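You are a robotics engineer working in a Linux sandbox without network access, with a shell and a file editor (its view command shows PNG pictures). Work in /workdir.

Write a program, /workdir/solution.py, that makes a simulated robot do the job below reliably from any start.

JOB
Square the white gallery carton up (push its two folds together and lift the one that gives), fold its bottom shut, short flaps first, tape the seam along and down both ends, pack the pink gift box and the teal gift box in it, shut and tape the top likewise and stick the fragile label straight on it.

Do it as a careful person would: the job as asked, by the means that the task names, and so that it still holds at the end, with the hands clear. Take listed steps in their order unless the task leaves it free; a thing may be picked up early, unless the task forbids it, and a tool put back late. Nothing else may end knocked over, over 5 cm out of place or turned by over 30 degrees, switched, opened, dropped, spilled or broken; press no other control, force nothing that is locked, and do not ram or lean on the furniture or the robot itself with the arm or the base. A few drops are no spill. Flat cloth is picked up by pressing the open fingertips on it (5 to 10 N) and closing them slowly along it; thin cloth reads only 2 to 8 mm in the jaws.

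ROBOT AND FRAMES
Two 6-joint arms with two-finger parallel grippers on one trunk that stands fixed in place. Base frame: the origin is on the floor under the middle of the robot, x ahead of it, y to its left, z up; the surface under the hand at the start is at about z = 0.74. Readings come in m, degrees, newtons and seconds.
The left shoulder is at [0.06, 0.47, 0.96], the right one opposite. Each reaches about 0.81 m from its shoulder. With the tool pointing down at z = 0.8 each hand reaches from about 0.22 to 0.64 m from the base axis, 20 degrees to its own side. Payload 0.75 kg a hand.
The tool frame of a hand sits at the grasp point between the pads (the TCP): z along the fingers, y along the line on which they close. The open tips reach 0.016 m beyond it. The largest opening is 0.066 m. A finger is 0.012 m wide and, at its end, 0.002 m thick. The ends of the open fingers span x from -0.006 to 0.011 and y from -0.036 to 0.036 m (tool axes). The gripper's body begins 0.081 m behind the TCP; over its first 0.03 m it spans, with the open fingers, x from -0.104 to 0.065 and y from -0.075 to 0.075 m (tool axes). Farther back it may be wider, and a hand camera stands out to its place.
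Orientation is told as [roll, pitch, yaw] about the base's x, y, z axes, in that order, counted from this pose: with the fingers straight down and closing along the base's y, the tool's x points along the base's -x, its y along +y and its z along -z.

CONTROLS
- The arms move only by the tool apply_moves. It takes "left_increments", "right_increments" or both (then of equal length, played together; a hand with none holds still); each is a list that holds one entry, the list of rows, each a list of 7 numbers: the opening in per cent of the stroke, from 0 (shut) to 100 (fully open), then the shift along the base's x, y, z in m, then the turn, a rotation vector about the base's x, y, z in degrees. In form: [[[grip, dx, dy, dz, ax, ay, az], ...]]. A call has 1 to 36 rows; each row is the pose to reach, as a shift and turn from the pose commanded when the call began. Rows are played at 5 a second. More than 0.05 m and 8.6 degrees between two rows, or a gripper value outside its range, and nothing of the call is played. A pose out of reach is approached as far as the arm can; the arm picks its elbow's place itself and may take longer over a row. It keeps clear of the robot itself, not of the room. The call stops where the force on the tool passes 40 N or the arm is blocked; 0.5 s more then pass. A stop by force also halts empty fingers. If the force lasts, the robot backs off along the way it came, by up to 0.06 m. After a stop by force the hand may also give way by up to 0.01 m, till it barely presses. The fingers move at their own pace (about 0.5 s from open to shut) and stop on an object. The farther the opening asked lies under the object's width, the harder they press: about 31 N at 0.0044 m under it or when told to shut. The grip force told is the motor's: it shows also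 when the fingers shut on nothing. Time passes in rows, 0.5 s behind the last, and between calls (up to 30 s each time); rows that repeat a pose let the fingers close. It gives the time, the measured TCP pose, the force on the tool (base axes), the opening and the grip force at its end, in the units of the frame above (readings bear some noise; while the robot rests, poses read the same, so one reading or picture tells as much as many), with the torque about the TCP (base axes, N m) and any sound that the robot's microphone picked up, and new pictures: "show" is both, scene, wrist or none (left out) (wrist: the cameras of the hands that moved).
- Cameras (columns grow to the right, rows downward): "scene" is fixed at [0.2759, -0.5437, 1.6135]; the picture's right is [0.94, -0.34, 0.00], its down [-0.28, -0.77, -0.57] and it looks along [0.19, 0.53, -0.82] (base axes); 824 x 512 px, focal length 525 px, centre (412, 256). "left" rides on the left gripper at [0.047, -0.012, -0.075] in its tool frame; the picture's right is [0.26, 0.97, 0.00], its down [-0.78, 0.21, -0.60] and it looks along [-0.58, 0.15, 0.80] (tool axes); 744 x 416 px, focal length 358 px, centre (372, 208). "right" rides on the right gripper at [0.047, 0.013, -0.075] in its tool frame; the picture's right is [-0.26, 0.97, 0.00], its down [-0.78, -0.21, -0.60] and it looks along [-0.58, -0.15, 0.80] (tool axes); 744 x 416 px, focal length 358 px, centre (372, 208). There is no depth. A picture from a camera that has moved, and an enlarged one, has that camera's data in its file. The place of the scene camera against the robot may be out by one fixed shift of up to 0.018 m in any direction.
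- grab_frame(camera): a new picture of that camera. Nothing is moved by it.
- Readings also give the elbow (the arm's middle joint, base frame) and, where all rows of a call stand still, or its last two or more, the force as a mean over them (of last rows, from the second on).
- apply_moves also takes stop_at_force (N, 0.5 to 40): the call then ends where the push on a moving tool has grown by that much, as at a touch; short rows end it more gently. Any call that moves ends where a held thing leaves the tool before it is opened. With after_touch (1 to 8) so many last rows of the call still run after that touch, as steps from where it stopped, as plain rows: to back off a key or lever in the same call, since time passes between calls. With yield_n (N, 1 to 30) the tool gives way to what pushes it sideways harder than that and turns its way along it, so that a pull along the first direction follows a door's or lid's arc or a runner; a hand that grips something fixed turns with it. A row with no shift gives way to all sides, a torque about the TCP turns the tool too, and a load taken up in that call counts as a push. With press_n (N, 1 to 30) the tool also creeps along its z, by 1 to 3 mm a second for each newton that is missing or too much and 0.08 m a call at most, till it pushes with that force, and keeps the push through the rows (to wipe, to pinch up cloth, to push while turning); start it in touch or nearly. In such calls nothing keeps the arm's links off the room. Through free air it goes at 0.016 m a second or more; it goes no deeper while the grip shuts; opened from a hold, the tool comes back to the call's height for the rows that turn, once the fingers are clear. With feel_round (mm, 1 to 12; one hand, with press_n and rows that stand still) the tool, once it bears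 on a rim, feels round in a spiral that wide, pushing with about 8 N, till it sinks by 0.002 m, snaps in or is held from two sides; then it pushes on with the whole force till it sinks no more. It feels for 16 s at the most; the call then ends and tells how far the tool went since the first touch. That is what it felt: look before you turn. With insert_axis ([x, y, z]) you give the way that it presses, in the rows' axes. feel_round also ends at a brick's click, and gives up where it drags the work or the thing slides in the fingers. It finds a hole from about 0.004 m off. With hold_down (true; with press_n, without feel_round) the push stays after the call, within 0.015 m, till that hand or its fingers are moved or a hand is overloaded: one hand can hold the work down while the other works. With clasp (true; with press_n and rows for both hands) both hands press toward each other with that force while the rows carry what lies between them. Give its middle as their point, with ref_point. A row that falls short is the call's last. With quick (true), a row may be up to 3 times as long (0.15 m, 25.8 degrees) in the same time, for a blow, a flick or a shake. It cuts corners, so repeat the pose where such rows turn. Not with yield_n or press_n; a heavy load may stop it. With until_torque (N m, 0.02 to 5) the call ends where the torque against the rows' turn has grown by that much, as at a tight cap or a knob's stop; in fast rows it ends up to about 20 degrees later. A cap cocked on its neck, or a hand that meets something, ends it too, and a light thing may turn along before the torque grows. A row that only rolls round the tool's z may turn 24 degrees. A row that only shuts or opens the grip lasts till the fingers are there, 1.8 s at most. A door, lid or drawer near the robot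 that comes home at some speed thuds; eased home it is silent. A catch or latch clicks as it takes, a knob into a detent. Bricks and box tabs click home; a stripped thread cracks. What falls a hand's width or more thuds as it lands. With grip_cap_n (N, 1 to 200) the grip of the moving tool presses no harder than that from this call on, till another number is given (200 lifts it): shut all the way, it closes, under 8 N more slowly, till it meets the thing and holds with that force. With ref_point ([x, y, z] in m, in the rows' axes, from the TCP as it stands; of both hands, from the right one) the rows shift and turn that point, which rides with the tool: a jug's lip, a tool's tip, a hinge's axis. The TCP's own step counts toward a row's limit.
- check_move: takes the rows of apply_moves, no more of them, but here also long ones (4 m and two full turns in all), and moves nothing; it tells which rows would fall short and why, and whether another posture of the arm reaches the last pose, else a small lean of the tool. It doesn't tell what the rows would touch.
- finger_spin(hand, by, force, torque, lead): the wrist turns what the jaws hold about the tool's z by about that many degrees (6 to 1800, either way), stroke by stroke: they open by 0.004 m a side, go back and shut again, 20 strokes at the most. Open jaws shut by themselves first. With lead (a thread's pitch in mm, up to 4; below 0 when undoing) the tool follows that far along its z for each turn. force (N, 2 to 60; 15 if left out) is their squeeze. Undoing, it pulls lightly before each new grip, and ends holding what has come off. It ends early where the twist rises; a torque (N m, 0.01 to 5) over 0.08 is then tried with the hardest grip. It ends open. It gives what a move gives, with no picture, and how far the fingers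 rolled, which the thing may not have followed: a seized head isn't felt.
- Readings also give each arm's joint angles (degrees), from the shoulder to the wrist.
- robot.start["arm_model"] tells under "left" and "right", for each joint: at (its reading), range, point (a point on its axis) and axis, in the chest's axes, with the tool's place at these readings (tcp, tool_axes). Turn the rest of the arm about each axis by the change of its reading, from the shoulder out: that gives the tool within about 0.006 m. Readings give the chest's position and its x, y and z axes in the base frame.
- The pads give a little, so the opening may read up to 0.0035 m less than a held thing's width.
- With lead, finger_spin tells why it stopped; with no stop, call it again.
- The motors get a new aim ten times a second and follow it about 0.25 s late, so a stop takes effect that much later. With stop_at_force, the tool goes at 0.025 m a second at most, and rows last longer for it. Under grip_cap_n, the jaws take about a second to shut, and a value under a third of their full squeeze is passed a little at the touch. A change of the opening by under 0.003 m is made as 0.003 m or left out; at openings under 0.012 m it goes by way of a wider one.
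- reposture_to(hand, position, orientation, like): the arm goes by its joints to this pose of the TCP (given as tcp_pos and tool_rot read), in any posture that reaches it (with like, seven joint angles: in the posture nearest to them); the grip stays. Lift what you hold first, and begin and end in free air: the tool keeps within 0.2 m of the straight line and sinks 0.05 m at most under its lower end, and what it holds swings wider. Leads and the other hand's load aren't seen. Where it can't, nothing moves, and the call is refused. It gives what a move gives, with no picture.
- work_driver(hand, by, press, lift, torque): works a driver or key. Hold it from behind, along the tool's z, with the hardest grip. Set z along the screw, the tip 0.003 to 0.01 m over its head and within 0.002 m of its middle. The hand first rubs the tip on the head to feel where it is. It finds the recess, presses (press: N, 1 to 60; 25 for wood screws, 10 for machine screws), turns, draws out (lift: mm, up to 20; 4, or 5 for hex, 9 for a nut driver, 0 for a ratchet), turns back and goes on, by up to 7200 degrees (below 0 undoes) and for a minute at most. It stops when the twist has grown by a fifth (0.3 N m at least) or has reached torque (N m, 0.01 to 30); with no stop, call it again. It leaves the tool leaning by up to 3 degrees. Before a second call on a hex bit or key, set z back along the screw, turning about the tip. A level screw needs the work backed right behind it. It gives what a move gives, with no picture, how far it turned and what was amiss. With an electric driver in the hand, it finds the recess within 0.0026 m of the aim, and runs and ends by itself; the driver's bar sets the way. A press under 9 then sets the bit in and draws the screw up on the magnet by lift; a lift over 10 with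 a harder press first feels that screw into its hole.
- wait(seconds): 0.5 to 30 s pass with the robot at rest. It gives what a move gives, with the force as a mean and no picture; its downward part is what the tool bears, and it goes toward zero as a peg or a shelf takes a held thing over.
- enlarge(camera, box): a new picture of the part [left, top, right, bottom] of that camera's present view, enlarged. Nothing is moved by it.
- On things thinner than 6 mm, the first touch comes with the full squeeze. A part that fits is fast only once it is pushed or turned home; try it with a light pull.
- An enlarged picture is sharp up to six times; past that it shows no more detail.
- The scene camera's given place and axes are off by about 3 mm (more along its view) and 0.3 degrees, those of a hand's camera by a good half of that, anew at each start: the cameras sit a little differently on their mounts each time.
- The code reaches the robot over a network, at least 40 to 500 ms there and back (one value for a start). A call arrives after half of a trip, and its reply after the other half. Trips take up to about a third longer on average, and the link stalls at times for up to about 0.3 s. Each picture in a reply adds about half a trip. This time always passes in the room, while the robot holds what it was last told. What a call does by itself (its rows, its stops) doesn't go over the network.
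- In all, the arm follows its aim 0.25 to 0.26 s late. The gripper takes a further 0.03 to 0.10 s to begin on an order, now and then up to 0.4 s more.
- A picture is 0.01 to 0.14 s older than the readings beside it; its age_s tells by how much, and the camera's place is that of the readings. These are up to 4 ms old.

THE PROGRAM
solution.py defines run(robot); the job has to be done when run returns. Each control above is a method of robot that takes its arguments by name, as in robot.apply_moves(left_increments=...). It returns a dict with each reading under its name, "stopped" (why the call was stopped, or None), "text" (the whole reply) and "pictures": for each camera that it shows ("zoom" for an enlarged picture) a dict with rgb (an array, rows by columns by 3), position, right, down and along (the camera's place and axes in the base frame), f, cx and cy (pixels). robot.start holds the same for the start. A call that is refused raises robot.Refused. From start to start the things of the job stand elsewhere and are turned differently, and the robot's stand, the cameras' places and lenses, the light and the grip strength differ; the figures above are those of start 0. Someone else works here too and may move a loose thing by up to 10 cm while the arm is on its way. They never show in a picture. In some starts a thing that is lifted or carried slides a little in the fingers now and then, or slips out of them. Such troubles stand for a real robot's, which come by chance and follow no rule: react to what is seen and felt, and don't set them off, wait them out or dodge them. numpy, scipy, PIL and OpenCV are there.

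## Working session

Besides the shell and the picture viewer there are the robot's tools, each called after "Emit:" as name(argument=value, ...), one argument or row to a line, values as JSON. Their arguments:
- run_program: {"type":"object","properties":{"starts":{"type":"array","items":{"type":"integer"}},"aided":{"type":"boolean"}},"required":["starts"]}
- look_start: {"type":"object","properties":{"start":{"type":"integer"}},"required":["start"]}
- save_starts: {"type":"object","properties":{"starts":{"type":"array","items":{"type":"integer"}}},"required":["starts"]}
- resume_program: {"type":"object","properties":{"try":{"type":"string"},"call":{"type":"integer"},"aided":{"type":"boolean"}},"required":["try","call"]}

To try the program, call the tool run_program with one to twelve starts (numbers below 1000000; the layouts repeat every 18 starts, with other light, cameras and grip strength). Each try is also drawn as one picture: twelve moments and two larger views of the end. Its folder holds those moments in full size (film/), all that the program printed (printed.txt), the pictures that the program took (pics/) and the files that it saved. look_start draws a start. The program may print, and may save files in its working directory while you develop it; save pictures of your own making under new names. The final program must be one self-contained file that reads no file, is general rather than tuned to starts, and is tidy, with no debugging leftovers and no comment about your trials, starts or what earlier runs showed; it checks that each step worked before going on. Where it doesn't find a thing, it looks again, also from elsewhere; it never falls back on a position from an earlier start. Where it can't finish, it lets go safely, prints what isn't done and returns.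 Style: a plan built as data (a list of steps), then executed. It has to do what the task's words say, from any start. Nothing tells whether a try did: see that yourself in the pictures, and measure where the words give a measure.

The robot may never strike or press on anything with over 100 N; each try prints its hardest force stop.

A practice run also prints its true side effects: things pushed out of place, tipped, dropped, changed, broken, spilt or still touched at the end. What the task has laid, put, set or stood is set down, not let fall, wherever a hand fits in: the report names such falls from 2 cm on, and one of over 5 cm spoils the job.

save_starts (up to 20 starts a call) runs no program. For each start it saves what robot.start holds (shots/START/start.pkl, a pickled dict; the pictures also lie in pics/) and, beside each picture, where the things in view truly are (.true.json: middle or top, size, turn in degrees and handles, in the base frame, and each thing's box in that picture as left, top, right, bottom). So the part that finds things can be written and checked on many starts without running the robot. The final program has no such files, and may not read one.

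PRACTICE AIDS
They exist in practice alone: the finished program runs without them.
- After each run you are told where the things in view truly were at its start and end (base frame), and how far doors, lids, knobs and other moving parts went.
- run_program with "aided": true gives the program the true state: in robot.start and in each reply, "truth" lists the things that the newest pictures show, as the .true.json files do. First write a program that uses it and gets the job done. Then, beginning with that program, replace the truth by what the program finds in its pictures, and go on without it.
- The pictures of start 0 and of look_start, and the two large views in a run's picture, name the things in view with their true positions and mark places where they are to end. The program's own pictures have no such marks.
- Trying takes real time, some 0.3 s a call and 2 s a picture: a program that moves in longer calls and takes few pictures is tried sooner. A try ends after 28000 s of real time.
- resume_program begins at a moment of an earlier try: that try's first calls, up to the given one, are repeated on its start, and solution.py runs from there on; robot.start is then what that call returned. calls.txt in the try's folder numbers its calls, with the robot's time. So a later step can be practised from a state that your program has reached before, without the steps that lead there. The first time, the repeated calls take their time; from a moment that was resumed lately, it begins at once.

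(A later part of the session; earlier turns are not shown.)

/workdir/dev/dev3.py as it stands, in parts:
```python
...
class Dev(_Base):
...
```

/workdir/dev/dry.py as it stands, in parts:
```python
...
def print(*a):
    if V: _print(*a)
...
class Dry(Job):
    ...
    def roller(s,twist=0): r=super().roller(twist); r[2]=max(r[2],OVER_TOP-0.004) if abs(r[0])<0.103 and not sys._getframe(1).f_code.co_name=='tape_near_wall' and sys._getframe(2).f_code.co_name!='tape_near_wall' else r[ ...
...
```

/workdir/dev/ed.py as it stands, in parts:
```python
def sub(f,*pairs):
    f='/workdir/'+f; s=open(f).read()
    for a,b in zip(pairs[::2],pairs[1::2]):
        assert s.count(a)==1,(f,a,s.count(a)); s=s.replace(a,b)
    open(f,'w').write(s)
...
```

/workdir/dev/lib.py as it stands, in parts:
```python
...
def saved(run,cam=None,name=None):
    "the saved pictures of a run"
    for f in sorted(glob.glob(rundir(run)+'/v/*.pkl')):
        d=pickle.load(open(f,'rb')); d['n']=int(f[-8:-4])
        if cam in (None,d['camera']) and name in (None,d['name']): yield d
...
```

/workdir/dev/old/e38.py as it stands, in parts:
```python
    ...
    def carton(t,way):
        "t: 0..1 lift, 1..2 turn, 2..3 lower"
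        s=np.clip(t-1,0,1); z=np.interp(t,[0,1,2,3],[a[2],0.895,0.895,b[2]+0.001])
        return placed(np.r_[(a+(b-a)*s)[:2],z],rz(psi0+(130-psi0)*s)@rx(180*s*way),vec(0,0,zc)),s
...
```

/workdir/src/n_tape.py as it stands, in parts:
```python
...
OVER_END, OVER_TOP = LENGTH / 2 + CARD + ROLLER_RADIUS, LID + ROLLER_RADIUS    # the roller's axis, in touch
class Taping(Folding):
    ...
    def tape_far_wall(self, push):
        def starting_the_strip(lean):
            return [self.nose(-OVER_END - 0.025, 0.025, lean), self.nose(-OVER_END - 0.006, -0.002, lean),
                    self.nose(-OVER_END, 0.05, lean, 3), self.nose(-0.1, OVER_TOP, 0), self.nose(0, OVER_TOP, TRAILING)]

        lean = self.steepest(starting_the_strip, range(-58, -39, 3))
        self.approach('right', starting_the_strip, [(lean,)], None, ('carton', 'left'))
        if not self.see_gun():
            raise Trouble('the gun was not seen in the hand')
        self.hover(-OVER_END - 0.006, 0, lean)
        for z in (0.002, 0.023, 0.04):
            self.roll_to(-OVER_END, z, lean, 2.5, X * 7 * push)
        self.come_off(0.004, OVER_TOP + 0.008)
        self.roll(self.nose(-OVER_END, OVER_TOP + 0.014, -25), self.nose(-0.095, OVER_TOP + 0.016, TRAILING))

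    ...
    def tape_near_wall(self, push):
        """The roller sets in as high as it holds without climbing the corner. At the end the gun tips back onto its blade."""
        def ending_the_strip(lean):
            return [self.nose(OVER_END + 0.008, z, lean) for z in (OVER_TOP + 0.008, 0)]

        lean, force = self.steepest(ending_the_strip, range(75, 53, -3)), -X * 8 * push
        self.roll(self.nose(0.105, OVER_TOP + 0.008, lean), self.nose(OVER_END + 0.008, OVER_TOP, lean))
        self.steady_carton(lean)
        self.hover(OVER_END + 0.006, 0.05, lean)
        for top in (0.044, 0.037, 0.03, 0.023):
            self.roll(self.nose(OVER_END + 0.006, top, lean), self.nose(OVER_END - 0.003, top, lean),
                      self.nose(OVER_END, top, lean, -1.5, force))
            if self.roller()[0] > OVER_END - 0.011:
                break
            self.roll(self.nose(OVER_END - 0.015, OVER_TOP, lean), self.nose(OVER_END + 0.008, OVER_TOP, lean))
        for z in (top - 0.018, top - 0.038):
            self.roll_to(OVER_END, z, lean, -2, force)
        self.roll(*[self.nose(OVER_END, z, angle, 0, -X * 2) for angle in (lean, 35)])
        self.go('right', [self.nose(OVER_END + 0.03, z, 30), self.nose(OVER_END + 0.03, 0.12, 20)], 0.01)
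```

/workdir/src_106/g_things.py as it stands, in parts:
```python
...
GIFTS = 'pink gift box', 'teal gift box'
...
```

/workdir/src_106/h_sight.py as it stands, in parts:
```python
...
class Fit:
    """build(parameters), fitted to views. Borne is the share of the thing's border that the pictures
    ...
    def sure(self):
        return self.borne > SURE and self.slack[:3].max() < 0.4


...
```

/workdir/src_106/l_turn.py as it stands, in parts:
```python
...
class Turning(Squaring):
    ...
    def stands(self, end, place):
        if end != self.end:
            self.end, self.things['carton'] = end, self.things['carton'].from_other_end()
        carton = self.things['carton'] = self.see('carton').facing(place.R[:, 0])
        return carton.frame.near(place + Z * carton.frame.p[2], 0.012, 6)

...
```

```bash
cd /workdir; for r in 106_start5 106_start14 106_start2; do dev/log $r 900 150 | sed -n '/== 3/,/== 6/p' | grep -E "^==|see|fold " | cut -c1-120; done; cat src/o_pack.py
```

```text
== 3 stand the carton with its bottom up @146 t347.8
  see 148 carton 1v b0.98 s0.06 T[478 -97 813] psi77 up0.00 sk-1 [0,0,1,-1] [0,0,0,0] | d[-6  4  1] r[0 0 0] sk0 [0,-1,-
  see 152 carton 2v b0.90 s0.06 T[478 -97 814] psi77 up0.00 sk-1 [0,0,1,-1] [0,0,0,0] | d[-7  5  1] r[0 0 0] sk1 [0,-1,0
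== 3 stand the carton with its bottom up @161 t381.7
  see 162 carton 1v b0.99 s0.14 T[ 426 -157  861] psi-48 up1.00 sk-2 [0,0,1,0] [0,0,0,0] | d[-6  3  0] r[0 0 0] sk1 [0,-
== 4 fold the short flaps of the bottom @161 t381.7
  see 163 carton 1v b1.00 s0.14 T[ 426 -157  861] psi132 up1.00 sk-2 [1,0,0,0] [0,0,0,0] | d[-6  4  0] r[0 0 0] sk1 [1,1
  see 167 carton 2v b0.99 s0.05 T[ 426 -157  861] psi132 up1.00 sk-2 [1,0,0,0] [0,0,0,0] | d[-6  4  0] r[0 0 0] sk1 [1,1
== 4 fold the short flaps of the bottom @178 t407.9
  see 179 carton 1v b0.99 s0.14 T[ 422 -154  861] psi132 up1.00 sk-2 [1,0,21,0] [0,0,0,0] | d[-6  4  0] r[0 0 0] sk1 [1,
  see 185 carton 3v b0.97 s0.05 T[ 422 -154  861] psi132 up1.00 sk-2 [1,0,21,0] [0,0,0,0] | d[-6  4  0] r[0 0 0] sk-0 [3
== 4 fold the short flaps of the bottom @195 t456.6
  see 197 carton 1v b0.99 s0.14 T[ 425 -156  861] psi132 up1.00 sk-3 [102,0,102,0] [0,0,0,1] | d[-6  4  0] r[0 0 0] sk1 
  see 201 carton 2v b0.98 s0.06 T[ 425 -156  861] psi132 up1.00 sk-3 [102,0,102,0] [0,0,0,1] | d[-6  3  0] r[0 0 0] sk0 
  fold 201 T[ 425 -156  861] psi132 up1.00 sk-3 [102,0,102,0] [0,0,0,1] | d[-5  4  0] r[0 0 0] sk-0 [0,1,2,0] [0,0,0,0]
== 5 fold the long flaps of the bottom @199 t468.1
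  see 203 carton 1v b0.99 s0.14 T[ 425 -156  861] psi132 up1.00 sk-3 [102,0,102,0] [0,0,0,1] | d[-6  5  0] r[0 0 0] sk1 
  fold 203 T[ 425 -156  861] psi132 up1.00 sk-3 [102,0,102,0] [0,0,0,1] | d[-6  5  0] r[0 0 0] sk1 [0,1,2,-1] [0,0,0,1]
  see 213 carton 3v b0.96 s0.11 T[ 425 -156  861] psi132 up1.00 sk-3 [102,0,102,0] [0,0,0,1] | d[-8  7  1] r[ 0  0 -1] s
== 5 fold the long flaps of the bottom @226 t537.5
  see 228 carton 1v b0.94 s0.14 T[ 430 -150  861] psi128 up1.00 sk-3 [93,44,96,45] [0,2,0,0] | d[-6  4  1] r[0 0 0] sk1 
  fold 228 T[ 430 -150  861] psi128 up1.00 sk-3 [93,44,96,45] [0,2,0,0] | d[-6  4  1] r[0 0 0] sk1 [0,1,1,1] [0,-1,0,1]
== 6 tape the bottom @227 t540.4
== 3 stand the carton with its bottom up @148 t289.4
  see 150 carton 1v b1.00 s0.06 T[479 -89 814] psi79 up0.00 sk-1 [0,0,1,0] [0,0,0,0] | d[-5 -1  0] r[0 0 0] sk-0 [0,0,-1
  see 155 carton 2v b0.97 s0.06 T[479 -89 814] psi79 up0.00 sk-1 [0,0,1,0] [0,0,0,0] | d[-5 -1  0] r[0 0 0] sk-0 [1,0,0,
== 3 stand the carton with its bottom up @165 t323.4
  see 167 carton 1v b0.98 s0.07 T[ 429 -154  861] psi-46 up1.00 sk-2 [0,0,1,0] [0,1,0,-1] | d[-5 -1  0] r[0 0 0] sk0 [1,
== 4 fold the short flaps of the bottom @166 t324.8
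  see 168 carton 1v b0.99 s0.07 T[ 429 -154  861] psi134 up1.00 sk-2 [1,0,0,0] [0,-1,0,1] | d[-5 -1  0] r[0 0 0] sk0 [1,
  see 172 carton 2v b0.95 s0.15 T[ 429 -154  861] psi134 up1.00 sk-2 [1,0,0,0] [0,-1,0,1] | d[-5 -2  0] r[0 0 0] sk0 [1,
== 4 fold the short flaps of the bottom @181 t347.7
  see 183 carton 1v b0.99 s0.08 T[ 429 -156  861] psi135 up1.00 sk-4 [1,0,21,0] [0,0,0,1] | d[-5 -1  0] r[ 0  0 -1] sk1 
  see 189 carton 3v b0.98 s0.07 T[ 429 -155  861] psi135 up1.00 sk-4 [1,0,21,0] [0,0,0,1] | d[-5  0  0] r[ 0  0 -1] sk1 
== 4 fold the short flaps of the bottom @204 t401.8
  see 206 carton 1v b0.99 s0.08 T[ 430 -154  861] psi134 up1.00 sk-1 [95,-2,94,-1] [0,1,0,1] | d[-5 -1  0] r[0 0 0] sk1 
  see 210 carton 2v b0.98 s0.04 T[ 430 -154  861] psi134 up1.00 sk-1 [95,-2,94,-1] [0,1,0,1] | d[-4 -1  0] r[0 0 0] sk1 
  fold 210 T[ 430 -154  861] psi134 up1.00 sk-1 [95,-2,94,-1] [0,1,0,1] | d[-4 -1  0] r[0 0 0] sk0 [1,0,3,0] [0,0,1,-1]
== 5 fold the long flaps of the bottom @208 t408.9
  see 211 carton 1v b0.99 s0.07 T[ 430 -154  861] psi134 up1.00 sk-1 [95,-2,94,-1] [0,1,0,1] | d[-4 -1  0] r[0 0 0] sk1 
  fold 211 T[ 430 -154  861] psi134 up1.00 sk-1 [95,-2,94,-1] [0,1,0,1] | d[-4 -1  1] r[0 0 0] sk1 [6,-1,-2,1] [0,1,1,-1
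  see 219 carton 3v b0.96 s0.07 T[ 430 -154  861] psi134 up1.00 sk-1 [95,-2,94,-1] [0,1,0,1] | d[-5 -1  0] r[0 0 0] sk0 
== 5 fold the long flaps of the bottom @231 t459.6
  see 233 carton 1v b0.99 s0.07 T[ 437 -147  861] psi134 up1.00 sk-2 [95,43,94,43] [0,2,0,0] | d[-6 -2  1] r[0 0 0] sk0 
  fold 233 T[ 437 -147  861] psi134 up1.00 sk-2 [95,43,94,43] [0,2,0,0] | d[-6 -2  0] r[0 0 0] sk0 [4,5,-2,0] [0,1,1,0]
== 6 tape the bottom @232 t461.1
== 3 stand the carton with its bottom up @144 t292.1
  see 146 carton 1v b0.97 s0.05 T[ 491 -106  813] psi76 up0.00 sk-1 [1,0,1,0] [0,0,0,0] | d[-3 -2  1] r[0 0 0] sk0 [0,-1
  see 151 carton 2v b0.95 s0.05 T[ 491 -106  814] psi76 up-0.00 sk-1 [1,0,1,0] [0,0,0,0] | d[-3 -1  2] r[0 0 0] sk1 [0,-
== 3 stand the carton with its bottom up @160 t323.4
  see 161 carton 1v b0.87 s0.11 T[ 428 -153  861] psi-47 up1.00 sk-2 [1,0,1,0] [0,1,0,0] | d[-3 -1  1] r[0 1 0] sk0 [0,1
== 4 fold the short flaps of the bottom @160 t323.4
  see 162 carton 1v b0.94 s0.11 T[ 428 -153  861] psi133 up1.00 sk-2 [1,0,1,0] [0,0,0,1] | d[-3 -2  0] r[ 0  0 -1] sk1 [
  see 166 carton 2v b0.91 s0.06 T[ 428 -153  861] psi133 up1.00 sk-2 [1,0,1,0] [0,0,0,1] | d[-3 -1  0] r[0 0 0] sk1 [2,0
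== 4 fold the short flaps of the bottom @175 t345.8
  see 176 carton 1v b0.93 s0.10 T[ 427 -151  861] psi134 up1.00 sk-2 [1,0,21,0] [0,0,0,1] | d[-3  0  0] r[ 0  0 -1] sk0 
  see 182 carton 3v b0.95 s0.05 T[ 427 -151  861] psi134 up1.00 sk-2 [1,0,21,0] [0,0,0,1] | d[-4 -1  0] r[ 0  0 -1] sk0 
== 4 fold the short flaps of the bottom @198 t397.9
  see 199 carton 1v b0.94 s0.10 T[ 428 -150  861] psi134 up1.00 sk-2 [92,-2,95,-1] [0,0,0,1] | d[-3 -1  1] r[0 0 0] sk1 
  see 203 carton 2v b0.89 s0.06 T[ 428 -150  861] psi134 up1.00 sk-2 [92,-2,95,-1] [0,0,0,1] | d[-3 -2  0] r[0 0 0] sk-0
  fold 203 T[ 428 -150  861] psi134 up1.00 sk-2 [92,-2,95,-1] [0,0,0,1] | d[-3 -3  0] r[0 0 0] sk0 [0,1,2,-1] [0,1,0,1]
== 5 fold the long flaps of the bottom @201 t403.3
  see 205 carton 1v b0.94 s0.10 T[ 428 -150  861] psi134 up1.00 sk-2 [92,-2,95,-1] [0,0,0,1] | d[-3 -1  1] r[ 0  0 -1] s
  fold 205 T[ 428 -150  861] psi134 up1.00 sk-2 [92,-2,95,-1] [0,0,0,1] | d[-3 -1  1] r[ 0  0 -1] sk1 [0,1,2,-1] [0,1,0,
  see 213 carton 3v b0.92 s0.07 T[ 428 -150  861] psi134 up1.00 sk-2 [92,-2,95,-1] [0,0,0,1] | d[-3 -1  1] r[0 0 0] sk0 
== 5 fold the long flaps of the bottom @224 t455.6
  see 225 carton 1v b0.88 s0.11 T[ 434 -143  861] psi132 up1.00 sk-2 [92,46,95,45] [0,2,0,-1] | d[-3 -1  1] r[0 0 0] sk1
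  fold 225 T[ 434 -143  861] psi132 up1.00 sk-2 [92,46,95,45] [0,2,0,-1] | d[-3 -1  0] r[0 0 0] sk1 [0,2,1,-1] [0,-1,0,2
== 6 tape the bottom @224 t455.6


# --------------------------------------------------------- packing and label

GENTLE_GRIP = 12
FLOOR = -0.045    # the inside of the shut bottom, in the carton's frame
RELAY_PLACES = [Frame(vec(0.41, y, TABLE_TOP), rz(-55)) for y in (-0.05, -0.03, -0.07)]    # both hands reach these
LABEL_PINCH = 0.017


def gift_grip(turn, pitch, along, depth):
    return placed(rz(turn) @ vec(along, 0, GIFT[2] - depth), aimed(turn, pitch), TIP)


class Packing(Taping):
    """Puts the gift boxes crosswise on the carton's floor, and the label on its top."""

    def __init__(self, robot):
        super().__init__(robot)
        self.contents = {}    # gift box: its place along the carton
        self.label_laid = False

    def in_carton(self, name):
        return (np.abs(self.things['carton'].frame.local(self.things[name].frame.p)[:2]) < vec(LENGTH, WIDTH) / 2).all()

    def is_packed(self, name):
        carton = self.see('carton')
        if self.in_carton(name):
            floor = carton.frame(grid((-0.09, 0.09), (-0.06, 0.06), 0.005) + Z * (FLOOR + GIFT[2]))
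            view = self.look('right', name, floor.mean(0), 0.3, Z, 15)
            self.rest('right')
            share = view.likeness(self.things[name].colour, view.project(floor)[None]).mean()
            print('share', name, round(share, 2))
            if share > 0.08:
                fit = self.match(self.things[name], [view])
                box = self.things.pop(name)
                self.contents[name] = carton.frame.local((fit.thing if fit.sure() else box).frame.p)[0]
                return True
        self.see(name)
        return False

    def pack(self, name):
        try:
            self.put_in(name)
        except NoPosture:
            if self.held:
                raise
            self.relay(name)

    def take_gift(self, h, name, above, grip):
        self.go(h, above.toward(grip, 0.55))
        self.settle(h)
        self.go(h, grip, 0.01)
        self.take(h, name, (GIFT[1] - 0.006, GIFT[1] + 0.003), GENTLE_GRIP)

    def relay(self, name):
        """Moves a gift box to where the right hand can take it."""
        def relaying_a_box(turn, pitch, along, place):
            grip = gift_grip(turn, pitch, along, 0.02)
            here, there = self.things[name].frame @ grip, place @ Frame(Z * 0, rz(-turn)) @ grip
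            return [here + Z * 0.06, here, here + Z * 0.045, there + Z * 0.045, there + Z * 0.001, there + Z * 0.06]

        def options():
            return [(turn, pitch, along, place) for place in RELAY_PLACES if self.room(name, [place]) > 0.012
                    for along in (0, -0.02, 0.02, -0.04, 0.04) for pitch in (20, 10, 30, 40) for turn in (0, 180)]

        h = 'left' if self.things[name].frame.p[1] > -0.12 else 'right'
        path = relaying_a_box(*self.close_in(name, Way(h, relaying_a_box, options, STROKE))[0])
        self.take_gift(h, name, *path[:2])
        self.go(h, path[2:4])
        self.go(h, path[4], 0.008)
        self.release(h, STROKE)
        self.go(h, path[5])

    def put_in(self, name):
        """The first box goes toward the end whose flap stands straighter, the second one beside it."""
        carton = self.things['carton']
        if self.contents:
            first, = self.contents.values()
            x = first - np.sign(first) * (GIFT[1] + 0.01)
        else:
            x = -0.042 if carton.flaps[0, 1] > carton.flaps[180, 1] else 0.042

        def inside(turn, x, height):
            return carton.frame @ Frame(vec(x, 0, FLOOR + height), ry(-310 * x) @ rz(-90 - turn))

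        def packing_a_box(turn):
            grip = gift_grip(turn, 23, 0.035, 0.013)
            here = self.things[name].frame @ grip
            way = [inside(turn, *place) @ grip for place in ((0, 0.19), (0, 0.05), (x, 0.045), (x, 0.008 + abs(x) / 7))]
            return [here + Z * 0.06, here, here + Z * 0.2] + way

        (turn,), = self.close_in(name, Way('right', packing_a_box, [(0,), (180,)], STROKE, ('carton',)))
        path = packing_a_box(turn)
        self.take_gift('right', name, *path[:2])
        self.go('right', path[2:4])
        self.settle('right')
        self.go('right', path[4], 0.01)
        self.go('right', path[5:], 0.005, turn=2)
        self.release('right', 0.062, carton.frame @ Frame(vec(x, 0, FLOOR), rz(-90 - turn)))
        self.go('right', path[5:2:-1], 0.01)

    def label_place(self):
        """On the front flap, along the seam."""
        carton = self.things['carton']
        return carton.level() @ Frame(vec(0, 0.028 * sind(carton.front), LID), rz(180))

    def is_labelled(self):
        self.see('carton')
        if not self.label_laid:
            return False
        place = self.label_place()
        self.things['label'] = Thing(place + Z * 0.0015, LABEL_SHAPE, 'red', LABEL_BAND)
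        return self.see('label').frame.near(place, 0.03, 10)

    def stick_label(self):
        """Takes the label by the end that stands out of its feeder, lets the other end touch down and
        lowers it in an arc; then dabs it down."""
        def pinch(roll, out=0.0):
            frame = self.things['feeder'].frame
            return placed(frame(LABEL_PINCH - LABEL_END - out, 0, 0), frame.R @ aimed(0, 80, roll), TIP)

        def lay(roll, angle):
            place = self.label_place()
            point = X * LABEL_END + ry(angle) @ X * (LABEL_PINCH - 2 * LABEL_END + 0.001)
            return placed(place(point), place.R @ aimed(0, 65, roll), TIP)

        def taking_the_label(roll):
            return [pinch(roll, 0.05), pinch(roll), pinch(roll, 0.04) + Z * 0.05]

        def laying_the_label(roll):
            return [lay(roll, 39) + Z * 0.05, lay(roll, 39), lay(roll, 5), lay(roll, 5) - self.label_place().R[:, 0] * 0.035]

        def dab(yaw, pitch, roll, x, height=0.0):
            place = self.label_place()
            return touching(place(x, 0, height), place.R @ aimed(yaw, pitch, roll))

        def dabbing_the_label(*option):
            return [dab(*option, 0.04, 0.03), dab(*option, 0.04), dab(*option, -0.048)]

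        if self.label_laid:
            raise Trouble('the label does not lie straight on the carton')
        if 'left' not in self.held:
            rolls = [option for _, option, _ in self.choose('left', laying_the_label, [(90,), (-90,)], 0.008, ('carton',))]
            (roll,), = self.close_in('feeder', Way('left', taking_the_label, rolls, 0.024))
            self.go('left', pinch(roll), 0.01)
            self.settle('left')
            self.go('left', 0.0, hold=3, options={'grip_cap_n': FULL_GRIP})
            label = Thing(self.things['feeder'].frame, LABEL_SHAPE)
            self.hold('left', 'label', label, label.frame.inverse() @ self.aim('left'))
            self.go('left', pinch(roll, 0.01) + Z * 0.01, 0.004)
            self.go('left', [pinch(roll, 0.04) + Z * 0.05, pinch(roll, 0.04) + Z * 0.1], 0.008)
        roll = 90 * np.sign(self.held['left'].grip.R[2, 1] * aimed(0, 80, 90)[2, 1])
        self.approach('left', laying_the_label, [(roll,)], None, ('carton',))
        self.glance('carton', 'left')
        self.go('left', lay(roll, 39) + Z * 0.012, 0.01)
        self.settle('left')
        self.go('left', [lay(roll, angle) for angle in (39, 34, 28, 22, 16, 10)], 0.004)
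        self.settle('left', tries=1)
        self.go('left', lay(roll, 5), 0.004)
        self.label_laid = True
        self.release('left', 0.008, self.label_place())
        self.go('left', [lay(roll, 5) + self.label_place().R @ vec(-back, 0, up)
                         for back, up in ((0.012, 0), (0.035, 0.003), (0.045, 0.03))], 0.003)
        where = self.approach('left', dabbing_the_label, [
            (yaw, pitch, turn) for pitch in (55, 65) for yaw in (0, -15) for turn in (0, 180, 90, -90)], 0.0, ('carton', 'label'))
        self.glance('carton', 'left')
        for x in (0.04, 0.01, -0.02, -0.048):
            self.go('left', [dab(*where, x, 0.018), dab(*where, x, 0.004), self.pressing('left', dab(*where, x), -Z * 6),
                             dab(*where, x, 0.018)], 0.004)
```

```bash
cd /workdir; python3 - <<'E'
exec(open('/workdir/dev/ed.py').read())
sub('src/n_tape.py',"range(75, 53, -3)","range(75, 50, -3)","range(-58, -39, 3)","range(-58, -36, 3)")
sub('src/l_turn.py',"place + Z * carton.frame.p[2], 0.012, 6)","place + Z * carton.frame.p[2], 0.012, 4)")
E
dev/sum 106 106 4 | grep '####' | cut -c1-200; dev/mk dev/plan.py UNTIL=7 PATIENCE=0 GUN=1
```

```text
#### 106_start10 0@1,54 1@54,63 2@63,83,119,140 3@141,158 4@158,175,197 5@200,222 6@222,303 7@313,342,361 8@361,380,404 9@409,428,451 10@456,473 11@473,493 12@496,521 13@521,611 14@621 15@621,661
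#### 106_start14 0@1,53 1@53,63 2@63,91,128,147 3@148,165 4@166,181,204 5@208,231 6@232,313 7@323,355,373 8@374,395,410,432,452 9@458,476,495 10@501,519 11@520,538 12@542,572 13@573,664,758 14@768 15@
tape left ###############..#
#### 106_start16 0@1,56 1@56,81 2@81,100,132,150 3@150,166 4@166,183,204 5@207,232 6@232,315,355,415,444
#### 106_start2 0@1,54 1@54,63 2@63,88,125,144 3@144,160 4@160,175,198 5@201,224 6@224,307 7@317,345,363 8@368,388,412,430 9@435,460,487 10@496,516 11@516,541 12@544,572 13@572,671 14@681 15@686,716
#### 106_start4 0@1,60 1@60,70 2@70,93,127,146 3@147,163 4@164,181,202 5@206,234 6@235,320,336,360,384
#### 106_start5 0@1,60 1@60,67 2@67,90,125,145 3@146,161 4@161,178,195 5@199,226 6@227,288,362,442,514
tape left ######.....####...
#### 106_start6 0@1,55 1@55,64 2@64,83,118,136 3@136,152 4@152,168,190 5@193,216 6@216,301,396 7@406,434,451 8@452,468,491 9@497,515,538 10@544,560 11@560,580 12@583,611 13@611,693,785 14@795 15@799,8
tape left ###############...
#### 106_start7 0@1,57 1@57,59 2@59,79,114,132 3@132,149 4@149,166,189 5@192,217 6@217,305 7@315,345,363 8@363,381,406 9@411,432,455 10@460,477 11@477,502 12@505,536 13@536,626 14@636 15@636,677
#### 106_start8 0@1,57 1@57,66 2@66,86,114,133 3@133,149 4@149,163,182 5@185,210 6@210,297,395,498,597
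tape left ###############...
#### 106_start9 0@1,58 1@58,69 2@69,92,114,151,169 3@170,189 4@190,205,226 5@230,254 6@255,345 7@356,384,402 8@403,423,462 9@468,487,526 10@532,549 11@550,571 12@575,602 13@603,693,793,901,1010
tape left ###############..#
built
```

Emit:
resume_program(
  try="106_start8",
  call=210,
  aided=true,
)

```text
start 8: the program ran to its end; ended at 693 s after 125 calls; force stops 0; side effects: none; picture: runs/111_start8/film.png
truly, at the start (base frame, m): white gallery carton middle [0.42, -0.02, 0.742], turned -90.0 degrees; pink gift box middle [0.304, 0.223, 0.757], turned -79.0 degrees; white gallery carton inside top [0.375, -0.02, 0.813], turned -90.0 degrees; teal gift box middle [0.434, 0.27, 0.757], turned -120.0 degrees; fragile label middle [0.548, 0.262, 0.815], turned -82.0 degrees; label feeder middle [0.574, 0.266, 0.777], turned -82.0 degrees; white gallery carton left bottom flap middle [0.338, 0.01, 0.748], turned to 0.0 degrees (shut 90.0, open 0.0); white gallery carton front bottom flap middle [0.334, -0.02, 0.742], turned to 0.0 degrees (shut 90.0, open 0.0); white gallery carton left wall middle [0.42, 0.01, 0.748], turned to 2.0 degrees (shut 90.0, open 0.0); white gallery carton back bottom flap middle [0.334, -0.16, 0.751], turned to 0.0 degrees (shut 90.0, open 0.0); white gallery carton back wall middle [0.42, -0.16, 0.751], turned to 178.0 degrees (shut 90.0, open 0.0); white gallery carton left top flap middle [0.502, 0.01, 0.748], turned to 0.0 degrees (shut 90.0, open 0.0); white gallery carton front top flap middle [0.506, -0.02, 0.742], turned to 0.0 degrees (shut 90.0, open 0.0); white gallery carton back top flap middle [0.506, -0.16, 0.751], turned to 0.0 degrees (shut 90.0, open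 0.0)
truly, at the end (base frame, m): white gallery carton middle [0.478, -0.099, 0.861], turned 132.0 degrees; pink gift box middle [0.304, 0.223, 0.757], turned -79.0 degrees; white gallery carton inside top [0.425, -0.147, 0.906], turned 132.0 degrees; teal gift box middle [0.434, 0.27, 0.757], turned -120.0 degrees; fragile label middle [0.548, 0.262, 0.815], turned -82.0 degrees; white gallery carton back wall middle [0.368, -0.191, 0.861], turned to 92.4 degrees (shut 90.0, open 0.0); red tape gun middle [0.441, -0.54, 0.769], turned -9.0 degrees; white gallery carton back bottom flap middle [0.394, -0.167, 0.912], turned to 90.5 degrees (shut 90.0, open 0.0); white gallery carton left bottom flap middle [0.469, -0.193, 0.905], turned to 95.7 degrees (shut 90.0, open 0.0); white gallery carton left wall middle [0.491, -0.221, 0.861], turned to 87.6 degrees (shut 90.0, open 0.0); white gallery carton back top flap middle [0.368, -0.191, 0.775], turned to 0.7 degrees (shut 90.0, open 0.0); white gallery carton front bottom flap middle [0.452, -0.123, 0.912], turned to 90.5 degrees (shut 90.0, open 0.0); white gallery carton right bottom flap middle [0.378, -0.096, 0.904], turned to 97.2 degrees (shut 90.0, open 0.0); label feeder middle [0.574, 0.266, 0.777], turned -82.0 degrees; white gallery carton right wall middle [0.355, -0.069, 0.861], turned to 87.6 degrees (shut 90.0, open 0.0); white gallery carton right top flap middle [0.355, -0.069, 0.779], turned to -0.0 degrees (shut 90.0, open 0.0)
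truly, parts that move: white gallery carton left bottom flap turns from 90 (shut) to 0 (open) degrees: 0 at the start, -0.4 to 157.6 on the way, 95.7 at the end; white gallery carton front bottom flap turns from 90 (shut) to 0 (open) degrees: 0 at the start, -1.5 to 90.6 on the way, 90.5 at the end; white gallery carton left wall turns from 90 (shut) to 0 (open) degrees: 2 at the start, 2 to 135 on the way, 87.6 at the end; white gallery carton back bottom flap turns from 90 (shut) to 0 (open) degrees: 0 at the start, -0.3 to 90.6 on the way, 90.5 at the end; white gallery carton back wall turns from 90 (shut) to 0 (open) degrees: 178 at the start, 45 to 178 on the way, 92.4 at the end; white gallery carton left top flap turns from 90 (shut) to 0 (open) degrees: 0 at the start, 0 to 0 on the way, 0 at the end; white gallery carton front top flap turns from 90 (shut) to 0 (open) degrees: 0 at the start, -1.4 to 1.4 on the way, 0.6 at the end; white gallery carton back top flap turns from 90 (shut) to 0 (open) degrees: 0 at the start, -0.2 to 3.2 on the way, 0.7 at the end
```

```bash
cd /workdir; dev/log - 100 150 | sed 's/carton \[[^]]*\] //'
```

```text
#### 111_start8
resumed (np.float64(0.0008), -106, '/workdir/runs/106_start8/st/210.pkl')
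== 5 fold the long flaps of the bottom @210 t468.9
  see 211 carton 1v b0.99 s0.10 T[ 422 -146  861] psi132 up1.00 sk-3 [97,47,95,46] [0,2,0,-1] | d[0 1 0] r[0 0 0] sk0 [-1,1,1,1] [1,-1,0,2]
  fold 211 T[ 422 -146  861] psi132 up1.00 sk-3 [97,47,95,46] [0,2,0,-1] | d[0 0 0] r[0 0 0] sk0 [-1,1,1,1] [1,-1,0,2]
== 6 tape the bottom @210 t468.9
   212 r taking_the_gun [0, 10]
  see 215 gun 2v b0.74 s0.05 T[ 448 -415  769] yaw-12.0 tilt0 d[-1 -2  0] dyaw-0.3
   224 l holding_the_flaps [0, 45]
  see 227 carton 2v b0.96 s0.10 T[ 422 -146  861] psi132 up1.00 sk-3 [97,47,95,46] [0,2,0,-1] | d[0 0 1] r[0 0 0] sk1 [0,2,-2,-1] [1,-1,0,2]
  see 234 carton 2v b0.93 s0.08 T[ 423 -145  861] psi132 up1.00 sk-3 [97,90,95,90] [0,1,0,0] | d[0 0 1] r[1 0 0] sk1 [0,-1,-2,-1] [1,0,0,1]
   235 r starting_the_strip [-55]
  gun 237 [-47 -17  -4] [-0.8  0.8  1. ] [-2 -2  0] 
  gun 239 [-47 -17  -3] [-0.4  1.   0.8] [-1 -2  0] 
 241  roller [-123    3  -17] read [-123    4  -15] turn [ 0.  -0.   1.1] eff [-0.1 -0.4  2. ] w 0.0217
  TEXT 245 ['heard: rip']
 246  roller [-115    1    0] read [-111    3    9] turn [-0.   0.2  3.4] eff [ 6.2 -0.9  1.3] w 0.0219
  TEXT 247 ['heard: rip']
 248  roller [-116    2   15] read [-110    3   28] turn [-0.   0.1  4.7] eff [ 5.9 -1.3  1.3] w 0.022
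  TEXT 249 ['heard: rip']
 250  roller [-115    4   33] read [-110    3   45] turn [ 0.1 -0.3  4.3] eff [ 5.8 -1.2  1.6] w 0.0221
 253  roller [-120    0   73] read [-113    0   78] turn [-0.   0.1  2.7] eff [-0.8 -0.8 -0.2] w 0.0218
 256  roller [-92   4  78] read [-87   5  76] turn [ 0.  -0.   1.9] eff [-1.9 -2.2  3.8] w 0.0217
  gun 258 [-46 -17  -4] [-0.   1.  -0.7] [ 1 -2  0] 
 260  roller [-74   0  66] read [-76   2  67] turn [-0.   0.3 -0.2] eff [-2.  -0.1  3.5] w 0.0217
  TEXT 263 ['heard: rip']
 264  roller [-86  -3  62] read [-86  -1  61] turn [-0.   0.1  0.4] eff [ 0.2 -0.  -0.7] w 0.0217
 266  roller [-86   1  61] read [-88   4  61] turn [-0.1  0.4 -0. ] eff [ -0.6  -2.6 -11.5] w 0.0217
 268  roller [-71   6  61] read [-74   7  61] turn [-0.   0.1 -0.3] eff [ 0.6 -4.1 -9.7] w 0.0217
  TEXT 269 ['heard: rip, rip']
 270  roller [-45   4  62] read [-45   5  60] turn [ 0.  -0.   0.7] eff [  0.8  -4.5 -11.8] w 0.0217
  TEXT 271 ['heard: rip']
 272  roller [-15   2  62] read [-14   4  60] turn [-0.   0.3  0.9] eff [  1.6  -3.  -10. ] w 0.0217
  TEXT 275 ['heard: rip']
 276  roller [20  3 62] read [23  4 60] turn [ 0.  -0.1  1.6] eff [ 1.5 -2.7 -9. ] w 0.0217
  TEXT 277 ['heard: rip']
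 278  roller [53  1 62] read [57  3 60] turn [-0.   0.   1.8] eff [ 2.1 -1.  -7.9] w 0.0217
  TEXT 279 ['heard: rip']
 280  roller [87  2 62] read [89  3 61] turn [-0.   0.   1.3] eff [  1.3  -1.9 -10.9] w 0.0218
 282  roller [96  0 62] read [98  3 61] turn [-0.1  0.3  1.2] eff [  0.8  -2.1 -11.2] w 0.0218
 284  roller [100   1  70] read [99  3 70] turn [-0.1  0.5 -0.2] eff [ 1.  -2.3  1.8] w 0.0217
== near wall @283 t589.8
 286  roller [107   3  70] read [105   3  71] turn [ 0.  -0.2 -0.7] eff [ 1.3 -2.2  2.1] w 0.0217
 288  roller [125   1  62] read [123   2  64] turn [-0.   0.1 -0.7] eff [ 1.4 -1.8  2. ] w 0.0217
   290 l steadying_the_carton [0.05, -0.045, 130, 50, 180]
  gun 294 [-47 -17  -4] [0.7 1.  0.3] [ 0 -1 -1] 
 296  roller [125  -1  48] read [124  -1  44] turn [ 0.  -0.1  0.7] eff [0.3 0.2 3. ] w 0.0217
 301  roller [123   0  45] read [122   1  42] turn [-0.1  0.3  0.8] eff [ 0.3 -1.4  0.7] w 0.0217
 303  roller [115   0  40] read [113   0  38] turn [-0.   0.2  0.2] eff [ 0.  -0.1  1.5] w 0.0217
  TEXT 304 ['heard: rip']
 305  roller [114   0  44] read [109   1  50] turn [-0.   0.2 -2.4] eff [-6.   0.3  1.6] w 0.022
  TEXT 306 ['heard: rip']
 307  roller [114   3  25] read [108   1  33] turn [ 0.1 -0.8 -3. ] eff [-5.7 -0.   1.3] w 0.0221
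  TEXT 308 ['heard: rip']
 309  roller [114   5   2] read [107   1  11] turn [ 0.3 -1.5 -3.4] eff [-5.2 -0.3  0.9] w 0.0222
 311  roller [116   1  -5] read [110   3   1] turn [-0.1  0.3 -3.1] eff [ 0.8 -1.5  0.6] w 0.0221
 313  roller [121   2  -1] read [109   4   2] turn [-0.   0.1 -3.5] eff [-0.1 -1.1  1.4] w 0.0221
  TEXT 314 ['heard: snap']
   319 r laying_the_gun [7, 19]
== 6 tape the bottom @325 t672.0
  see 326 carton 1v b0.99 s0.06 T[ 423 -145  861] psi132 up1.00 sk-2 [97,90,96,90] [0,1,0,1] | d[0 0 0] r[0 0 0] sk0 [0,-1,-2,-1] [1,0,0,0]
tape scene ############...###
tape right ##################
tape left ##################
finished 692.8
end call 335 real 325 cpu 9
```

```bash
cd /workdir; grep -h -A1 "unsure" runs/106_*/log.txt | grep "see " | cut -c1-110 | awk '{print}' | head -40; cat > /tmp/a.py <<'E'
exec(open('/workdir/dev/lib.py').read())
g=Dev.__new__(Dev)
for run in ('106_start9','106_start7','106_start2'):
  for d in saved(run):
    if d['name'] in GIFTS+('label',) and d['name'] in d['things']:
        t=d['things'][d['name']]; f=Fit(t.varied,t.spread,[d['view']])
        if f.borne>0.6 and not f.sure(): print(run,d['n'],d['camera'],d['name'],round(f.borne,2),f.slack.round(2))
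E
python3 /tmp/a.py
```

```text
  see 526 gun 2v b0.67 s0.05 T[ 505 -549  769] yaw-17.0 tilt0 d[7 9 0] dyaw0.2
  see 527 gun 1v b0.59 s0.07 T[ 505 -549  769] yaw-17.0 tilt0 d[7 9 0] dyaw0.2
  see 535 gun 2v b0.63 s0.05 T[ 505 -549  769] yaw-17.0 tilt0 d[-1  2  0] dyaw-0.4
  see 663 label 1v b1.00 s0.48 T[ 454 -129  845] yaw-134.0 tilt0 d[-4  3  3] dyaw-0.2
  see 316 carton 1v b0.37 s0.15 T[310   5 792] psi133 up1.00 sk2 [0,1,-1,1] [93,90,94,90] | d[ 102 -154   70] 
  see 320 carton 1v b0.37 s0.40 T[310   5 792] psi133 up1.00 sk2 [0,1,-1,1] [93,90,92,90] | d[ 102 -154   70] 
  see 364 carton 1v b0.70 s0.15 T[ 444 -271  792] psi-64 up1.00 sk3 [0,1,15,1] [90,90,92,90] | d[-4  1  0] r[ 
  see 436 carton 1v b0.69 s0.16 T[ 444 -271  792] psi115 up1.00 sk3 [15,1,0,1] [92,90,90,90] | d[-4 -2  1] r[0
  see 461 carton 1v b0.65 s0.16 T[ 444 -271  792] psi115 up1.00 sk3 [15,1,0,1] [92,90,90,90] | d[-3  0  1] r[ 
  see 488 carton 1v b0.68 s0.16 T[ 444 -271  792] psi115 up1.00 sk3 [12,1,0,1] [90,90,90,90] | d[-4  0  1] r[ 
  see 497 carton 1v b0.67 s0.17 T[ 444 -271  792] psi115 up1.00 sk3 [12,1,0,1] [90,90,90,90] | d[-3  0  1] r[ 
  see 577 gun 2v b0.69 s0.05 T[ 552 -536  769] yaw2.0 tilt0 d[ 0 -4  0] dyaw-1.0
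  see 578 gun 1v b0.57 s0.07 T[ 552 -536  769] yaw2.0 tilt0 d[ 0 -4  0] dyaw-1.0
  see 582 gun 1v b0.68 s0.09 T[ 552 -536  769] yaw2.0 tilt0 d[ 0 -4  0] dyaw-1.0
  see 682 gun 1v b0.61 s0.07 T[ 562 -542  769] yaw2.0 tilt0 d[-10   3   0] dyaw-1.0
  see 718 label 1v b1.00 s0.47 T[ 455 -129  845] yaw-134.0 tilt0 d[-6 -2  3] dyaw-0.7
  see 321 carton 1v b0.22 s0.55 T[366 354 843] psi-144 up0.00 sk-2 [93,90,98,91] [1,1,-1,1] | d[  55 -499   18
  see 325 carton 1v b0.22 s0.42 T[366 354 843] psi-144 up0.00 sk-2 [93,90,98,91] [1,1,-1,1] | d[  55 -499   18
  see 338 carton 1v b0.15 s0.24 T[359 273 843] psi55 up0.00 sk-2 [98,91,93,90] [-1,-2,1,0] | d[  62 -418   18]
  see 342 carton 1v b0.22 s0.41 T[359 273 843] psi55 up0.00 sk-2 [98,91,93,90] [-1,-2,1,0] | d[  62 -418   18]
  see 362 carton 1v b0.10 s0.26 T[365 212 859] psi73 up0.00 sk2 [95,91,94,90] [-1,-1,1,1] | d[  56 -357    3] 
  see 366 carton 1v b0.16 s0.41 T[365 212 859] psi73 up0.00 sk2 [95,91,94,90] [-1,-1,1,1] | d[  56 -357    3] 
  see 386 carton 1v b0.30 s0.27 T[390  79 844] psi108 up0.00 sk2 [94,90,95,90] [1,1,-1,-1] | d[  30 -223   18]
  see 390 carton 1v b0.25 s0.14 T[390  79 844] psi108 up0.00 sk2 [94,90,95,90] [1,1,-1,-1] | d[  30 -223   18]
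  see 679 label 1v b1.00 s0.46 T[ 453 -139  845] yaw-138.0 tilt0 d[-11   6   3] dyaw-0.4
  see 426 pink g 1v b1.00 s0.57 T[410 -52 757] yaw-55.0 tilt0 d[0 2 0] dyaw-0.0
  see 434 pink g 2v b1.00 s0.45 T[410 -52 757] yaw-55.0 tilt0 d[-3  2  0] dyaw0.1
  see 436 pink g 1v b1.00 s0.57 T[410 -52 757] yaw-55.0 tilt0 d[-3  2  0] dyaw0.1
  see 444 pink g 2v b1.00 s0.45 T[410 -52 757] yaw-55.0 tilt0 d[-3  3  0] dyaw0.3
  see 490 teal g 1v b1.00 s0.55 T[410 -50 757] yaw-54.0 tilt0 d[0 0 0] dyaw-1.0
  see 498 teal g 2v b1.00 s0.45 T[410 -50 757] yaw-54.0 tilt0 d[-3  2  0] dyaw-0.4
  see 500 teal g 1v b1.00 s0.55 T[410 -50 757] yaw-54.0 tilt0 d[-3  2  0] dyaw-0.4
  see 508 teal g 2v b1.00 s0.46 T[410 -50 757] yaw-54.0 tilt0 d[-3  2  0] dyaw-0.3
106_start9 426 scene pink gift box 1.0 [0.16 0.16 0.57]
106_start9 433 scene pink gift box 1.0 [0.17 0.19 0.58]
106_start9 434 right pink gift box 1.0 [0.19 0.17 0.61]
106_start9 436 scene pink gift box 1.0 [0.15 0.15 0.55]
106_start9 443 scene pink gift box 1.0 [0.15 0.15 0.55]
106_start9 444 right pink gift box 1.0 [0.2  0.18 0.66]
106_start9 490 scene teal gift box 1.0 [0.15 0.15 0.55]
106_start9 497 scene teal gift box 1.0 [0.15 0.15 0.55]
106_start9 498 right teal gift box 1.0 [0.2  0.18 0.64]
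106_start9 500 scene teal gift box 1.0 [0.15 0.15 0.55]
106_start9 507 scene teal gift box 1.0 [0.15 0.15 0.55]
106_start9 508 right teal gift box 1.0 [0.2  0.18 0.66]
106_start7 370 left pink gift box 1.0 [0.12 0.19 0.45]
106_start7 387 right pink gift box 1.0 [0.19 0.17 0.61]
106_start7 438 right teal gift box 1.0 [0.19 0.17 0.64]
106_start7 679 scene label 1.0 [0.14 0.13 0.46]
106_start2 375 left pink gift box 1.0 [0.11 0.17 0.43]
106_start2 395 right pink gift box 1.0 [0.18 0.17 0.6 ]
106_start2 418 right pink gift box 1.0 [0.18 0.16 0.6 ]
106_start2 434 right pink gift box 0.61 [0.07 0.05 0.17]
106_start2 445 scene teal gift box 1.0 [0.27 0.14 0.64]
106_start2 471 right teal gift box 1.0 [0.19 0.17 0.64]
106_start2 718 scene label 1.0 [0.14 0.14 0.47]
```

```bash
cd /workdir; python3 - <<'E'
exec(open('/workdir/dev/ed.py').read())
sub('src/h_sight.py',"self.slack[:3].max() < 0.4","(self.slack[:3] < (0.4, 0.4, 0.75)).all()")
sub('src/n_tape.py',"if self.roller()[0] > OVER_END - 0.011:","if self.roller(-1.5)[0] > OVER_END - 0.011:")
E
python3 dev/dry.py 0 1 3 5 13 2>&1 | cut -c1-250; rm -rf src_112; cp -r src src_112; dev/mk dev/plan.py PATIENCE=8
```

```text
1 ok [(0.29, 'dabbing_the_label'), (0.32, 'laying_the_label')] ['slide:58 l-pink gift box -9', 'slide:59 l-pink gift box -2']
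0 ok [(0.3, 'dabbing_the_label'), (0.3, 'relaying_a_box')] ['push_wall:125 l-trunk 3']
3 ok [(0.3, 'dabbing_the_label')] []
5 ok [(0.3, 'dabbing_the_label'), (0.39, 'taking_the_label')] []
13 ok [(0.22, 'relaying_a_box'), (0.29, 'dabbing_the_label'), (0.31, 'taking_the_label'), (0.32, 'laying_the_label')] ['slide:58 l-teal gift box -10', 'slide:59 l-teal gift box -9', 'steady_carton:228 l-feeder -1', 'tape:127 l-feeder 2']
built
```

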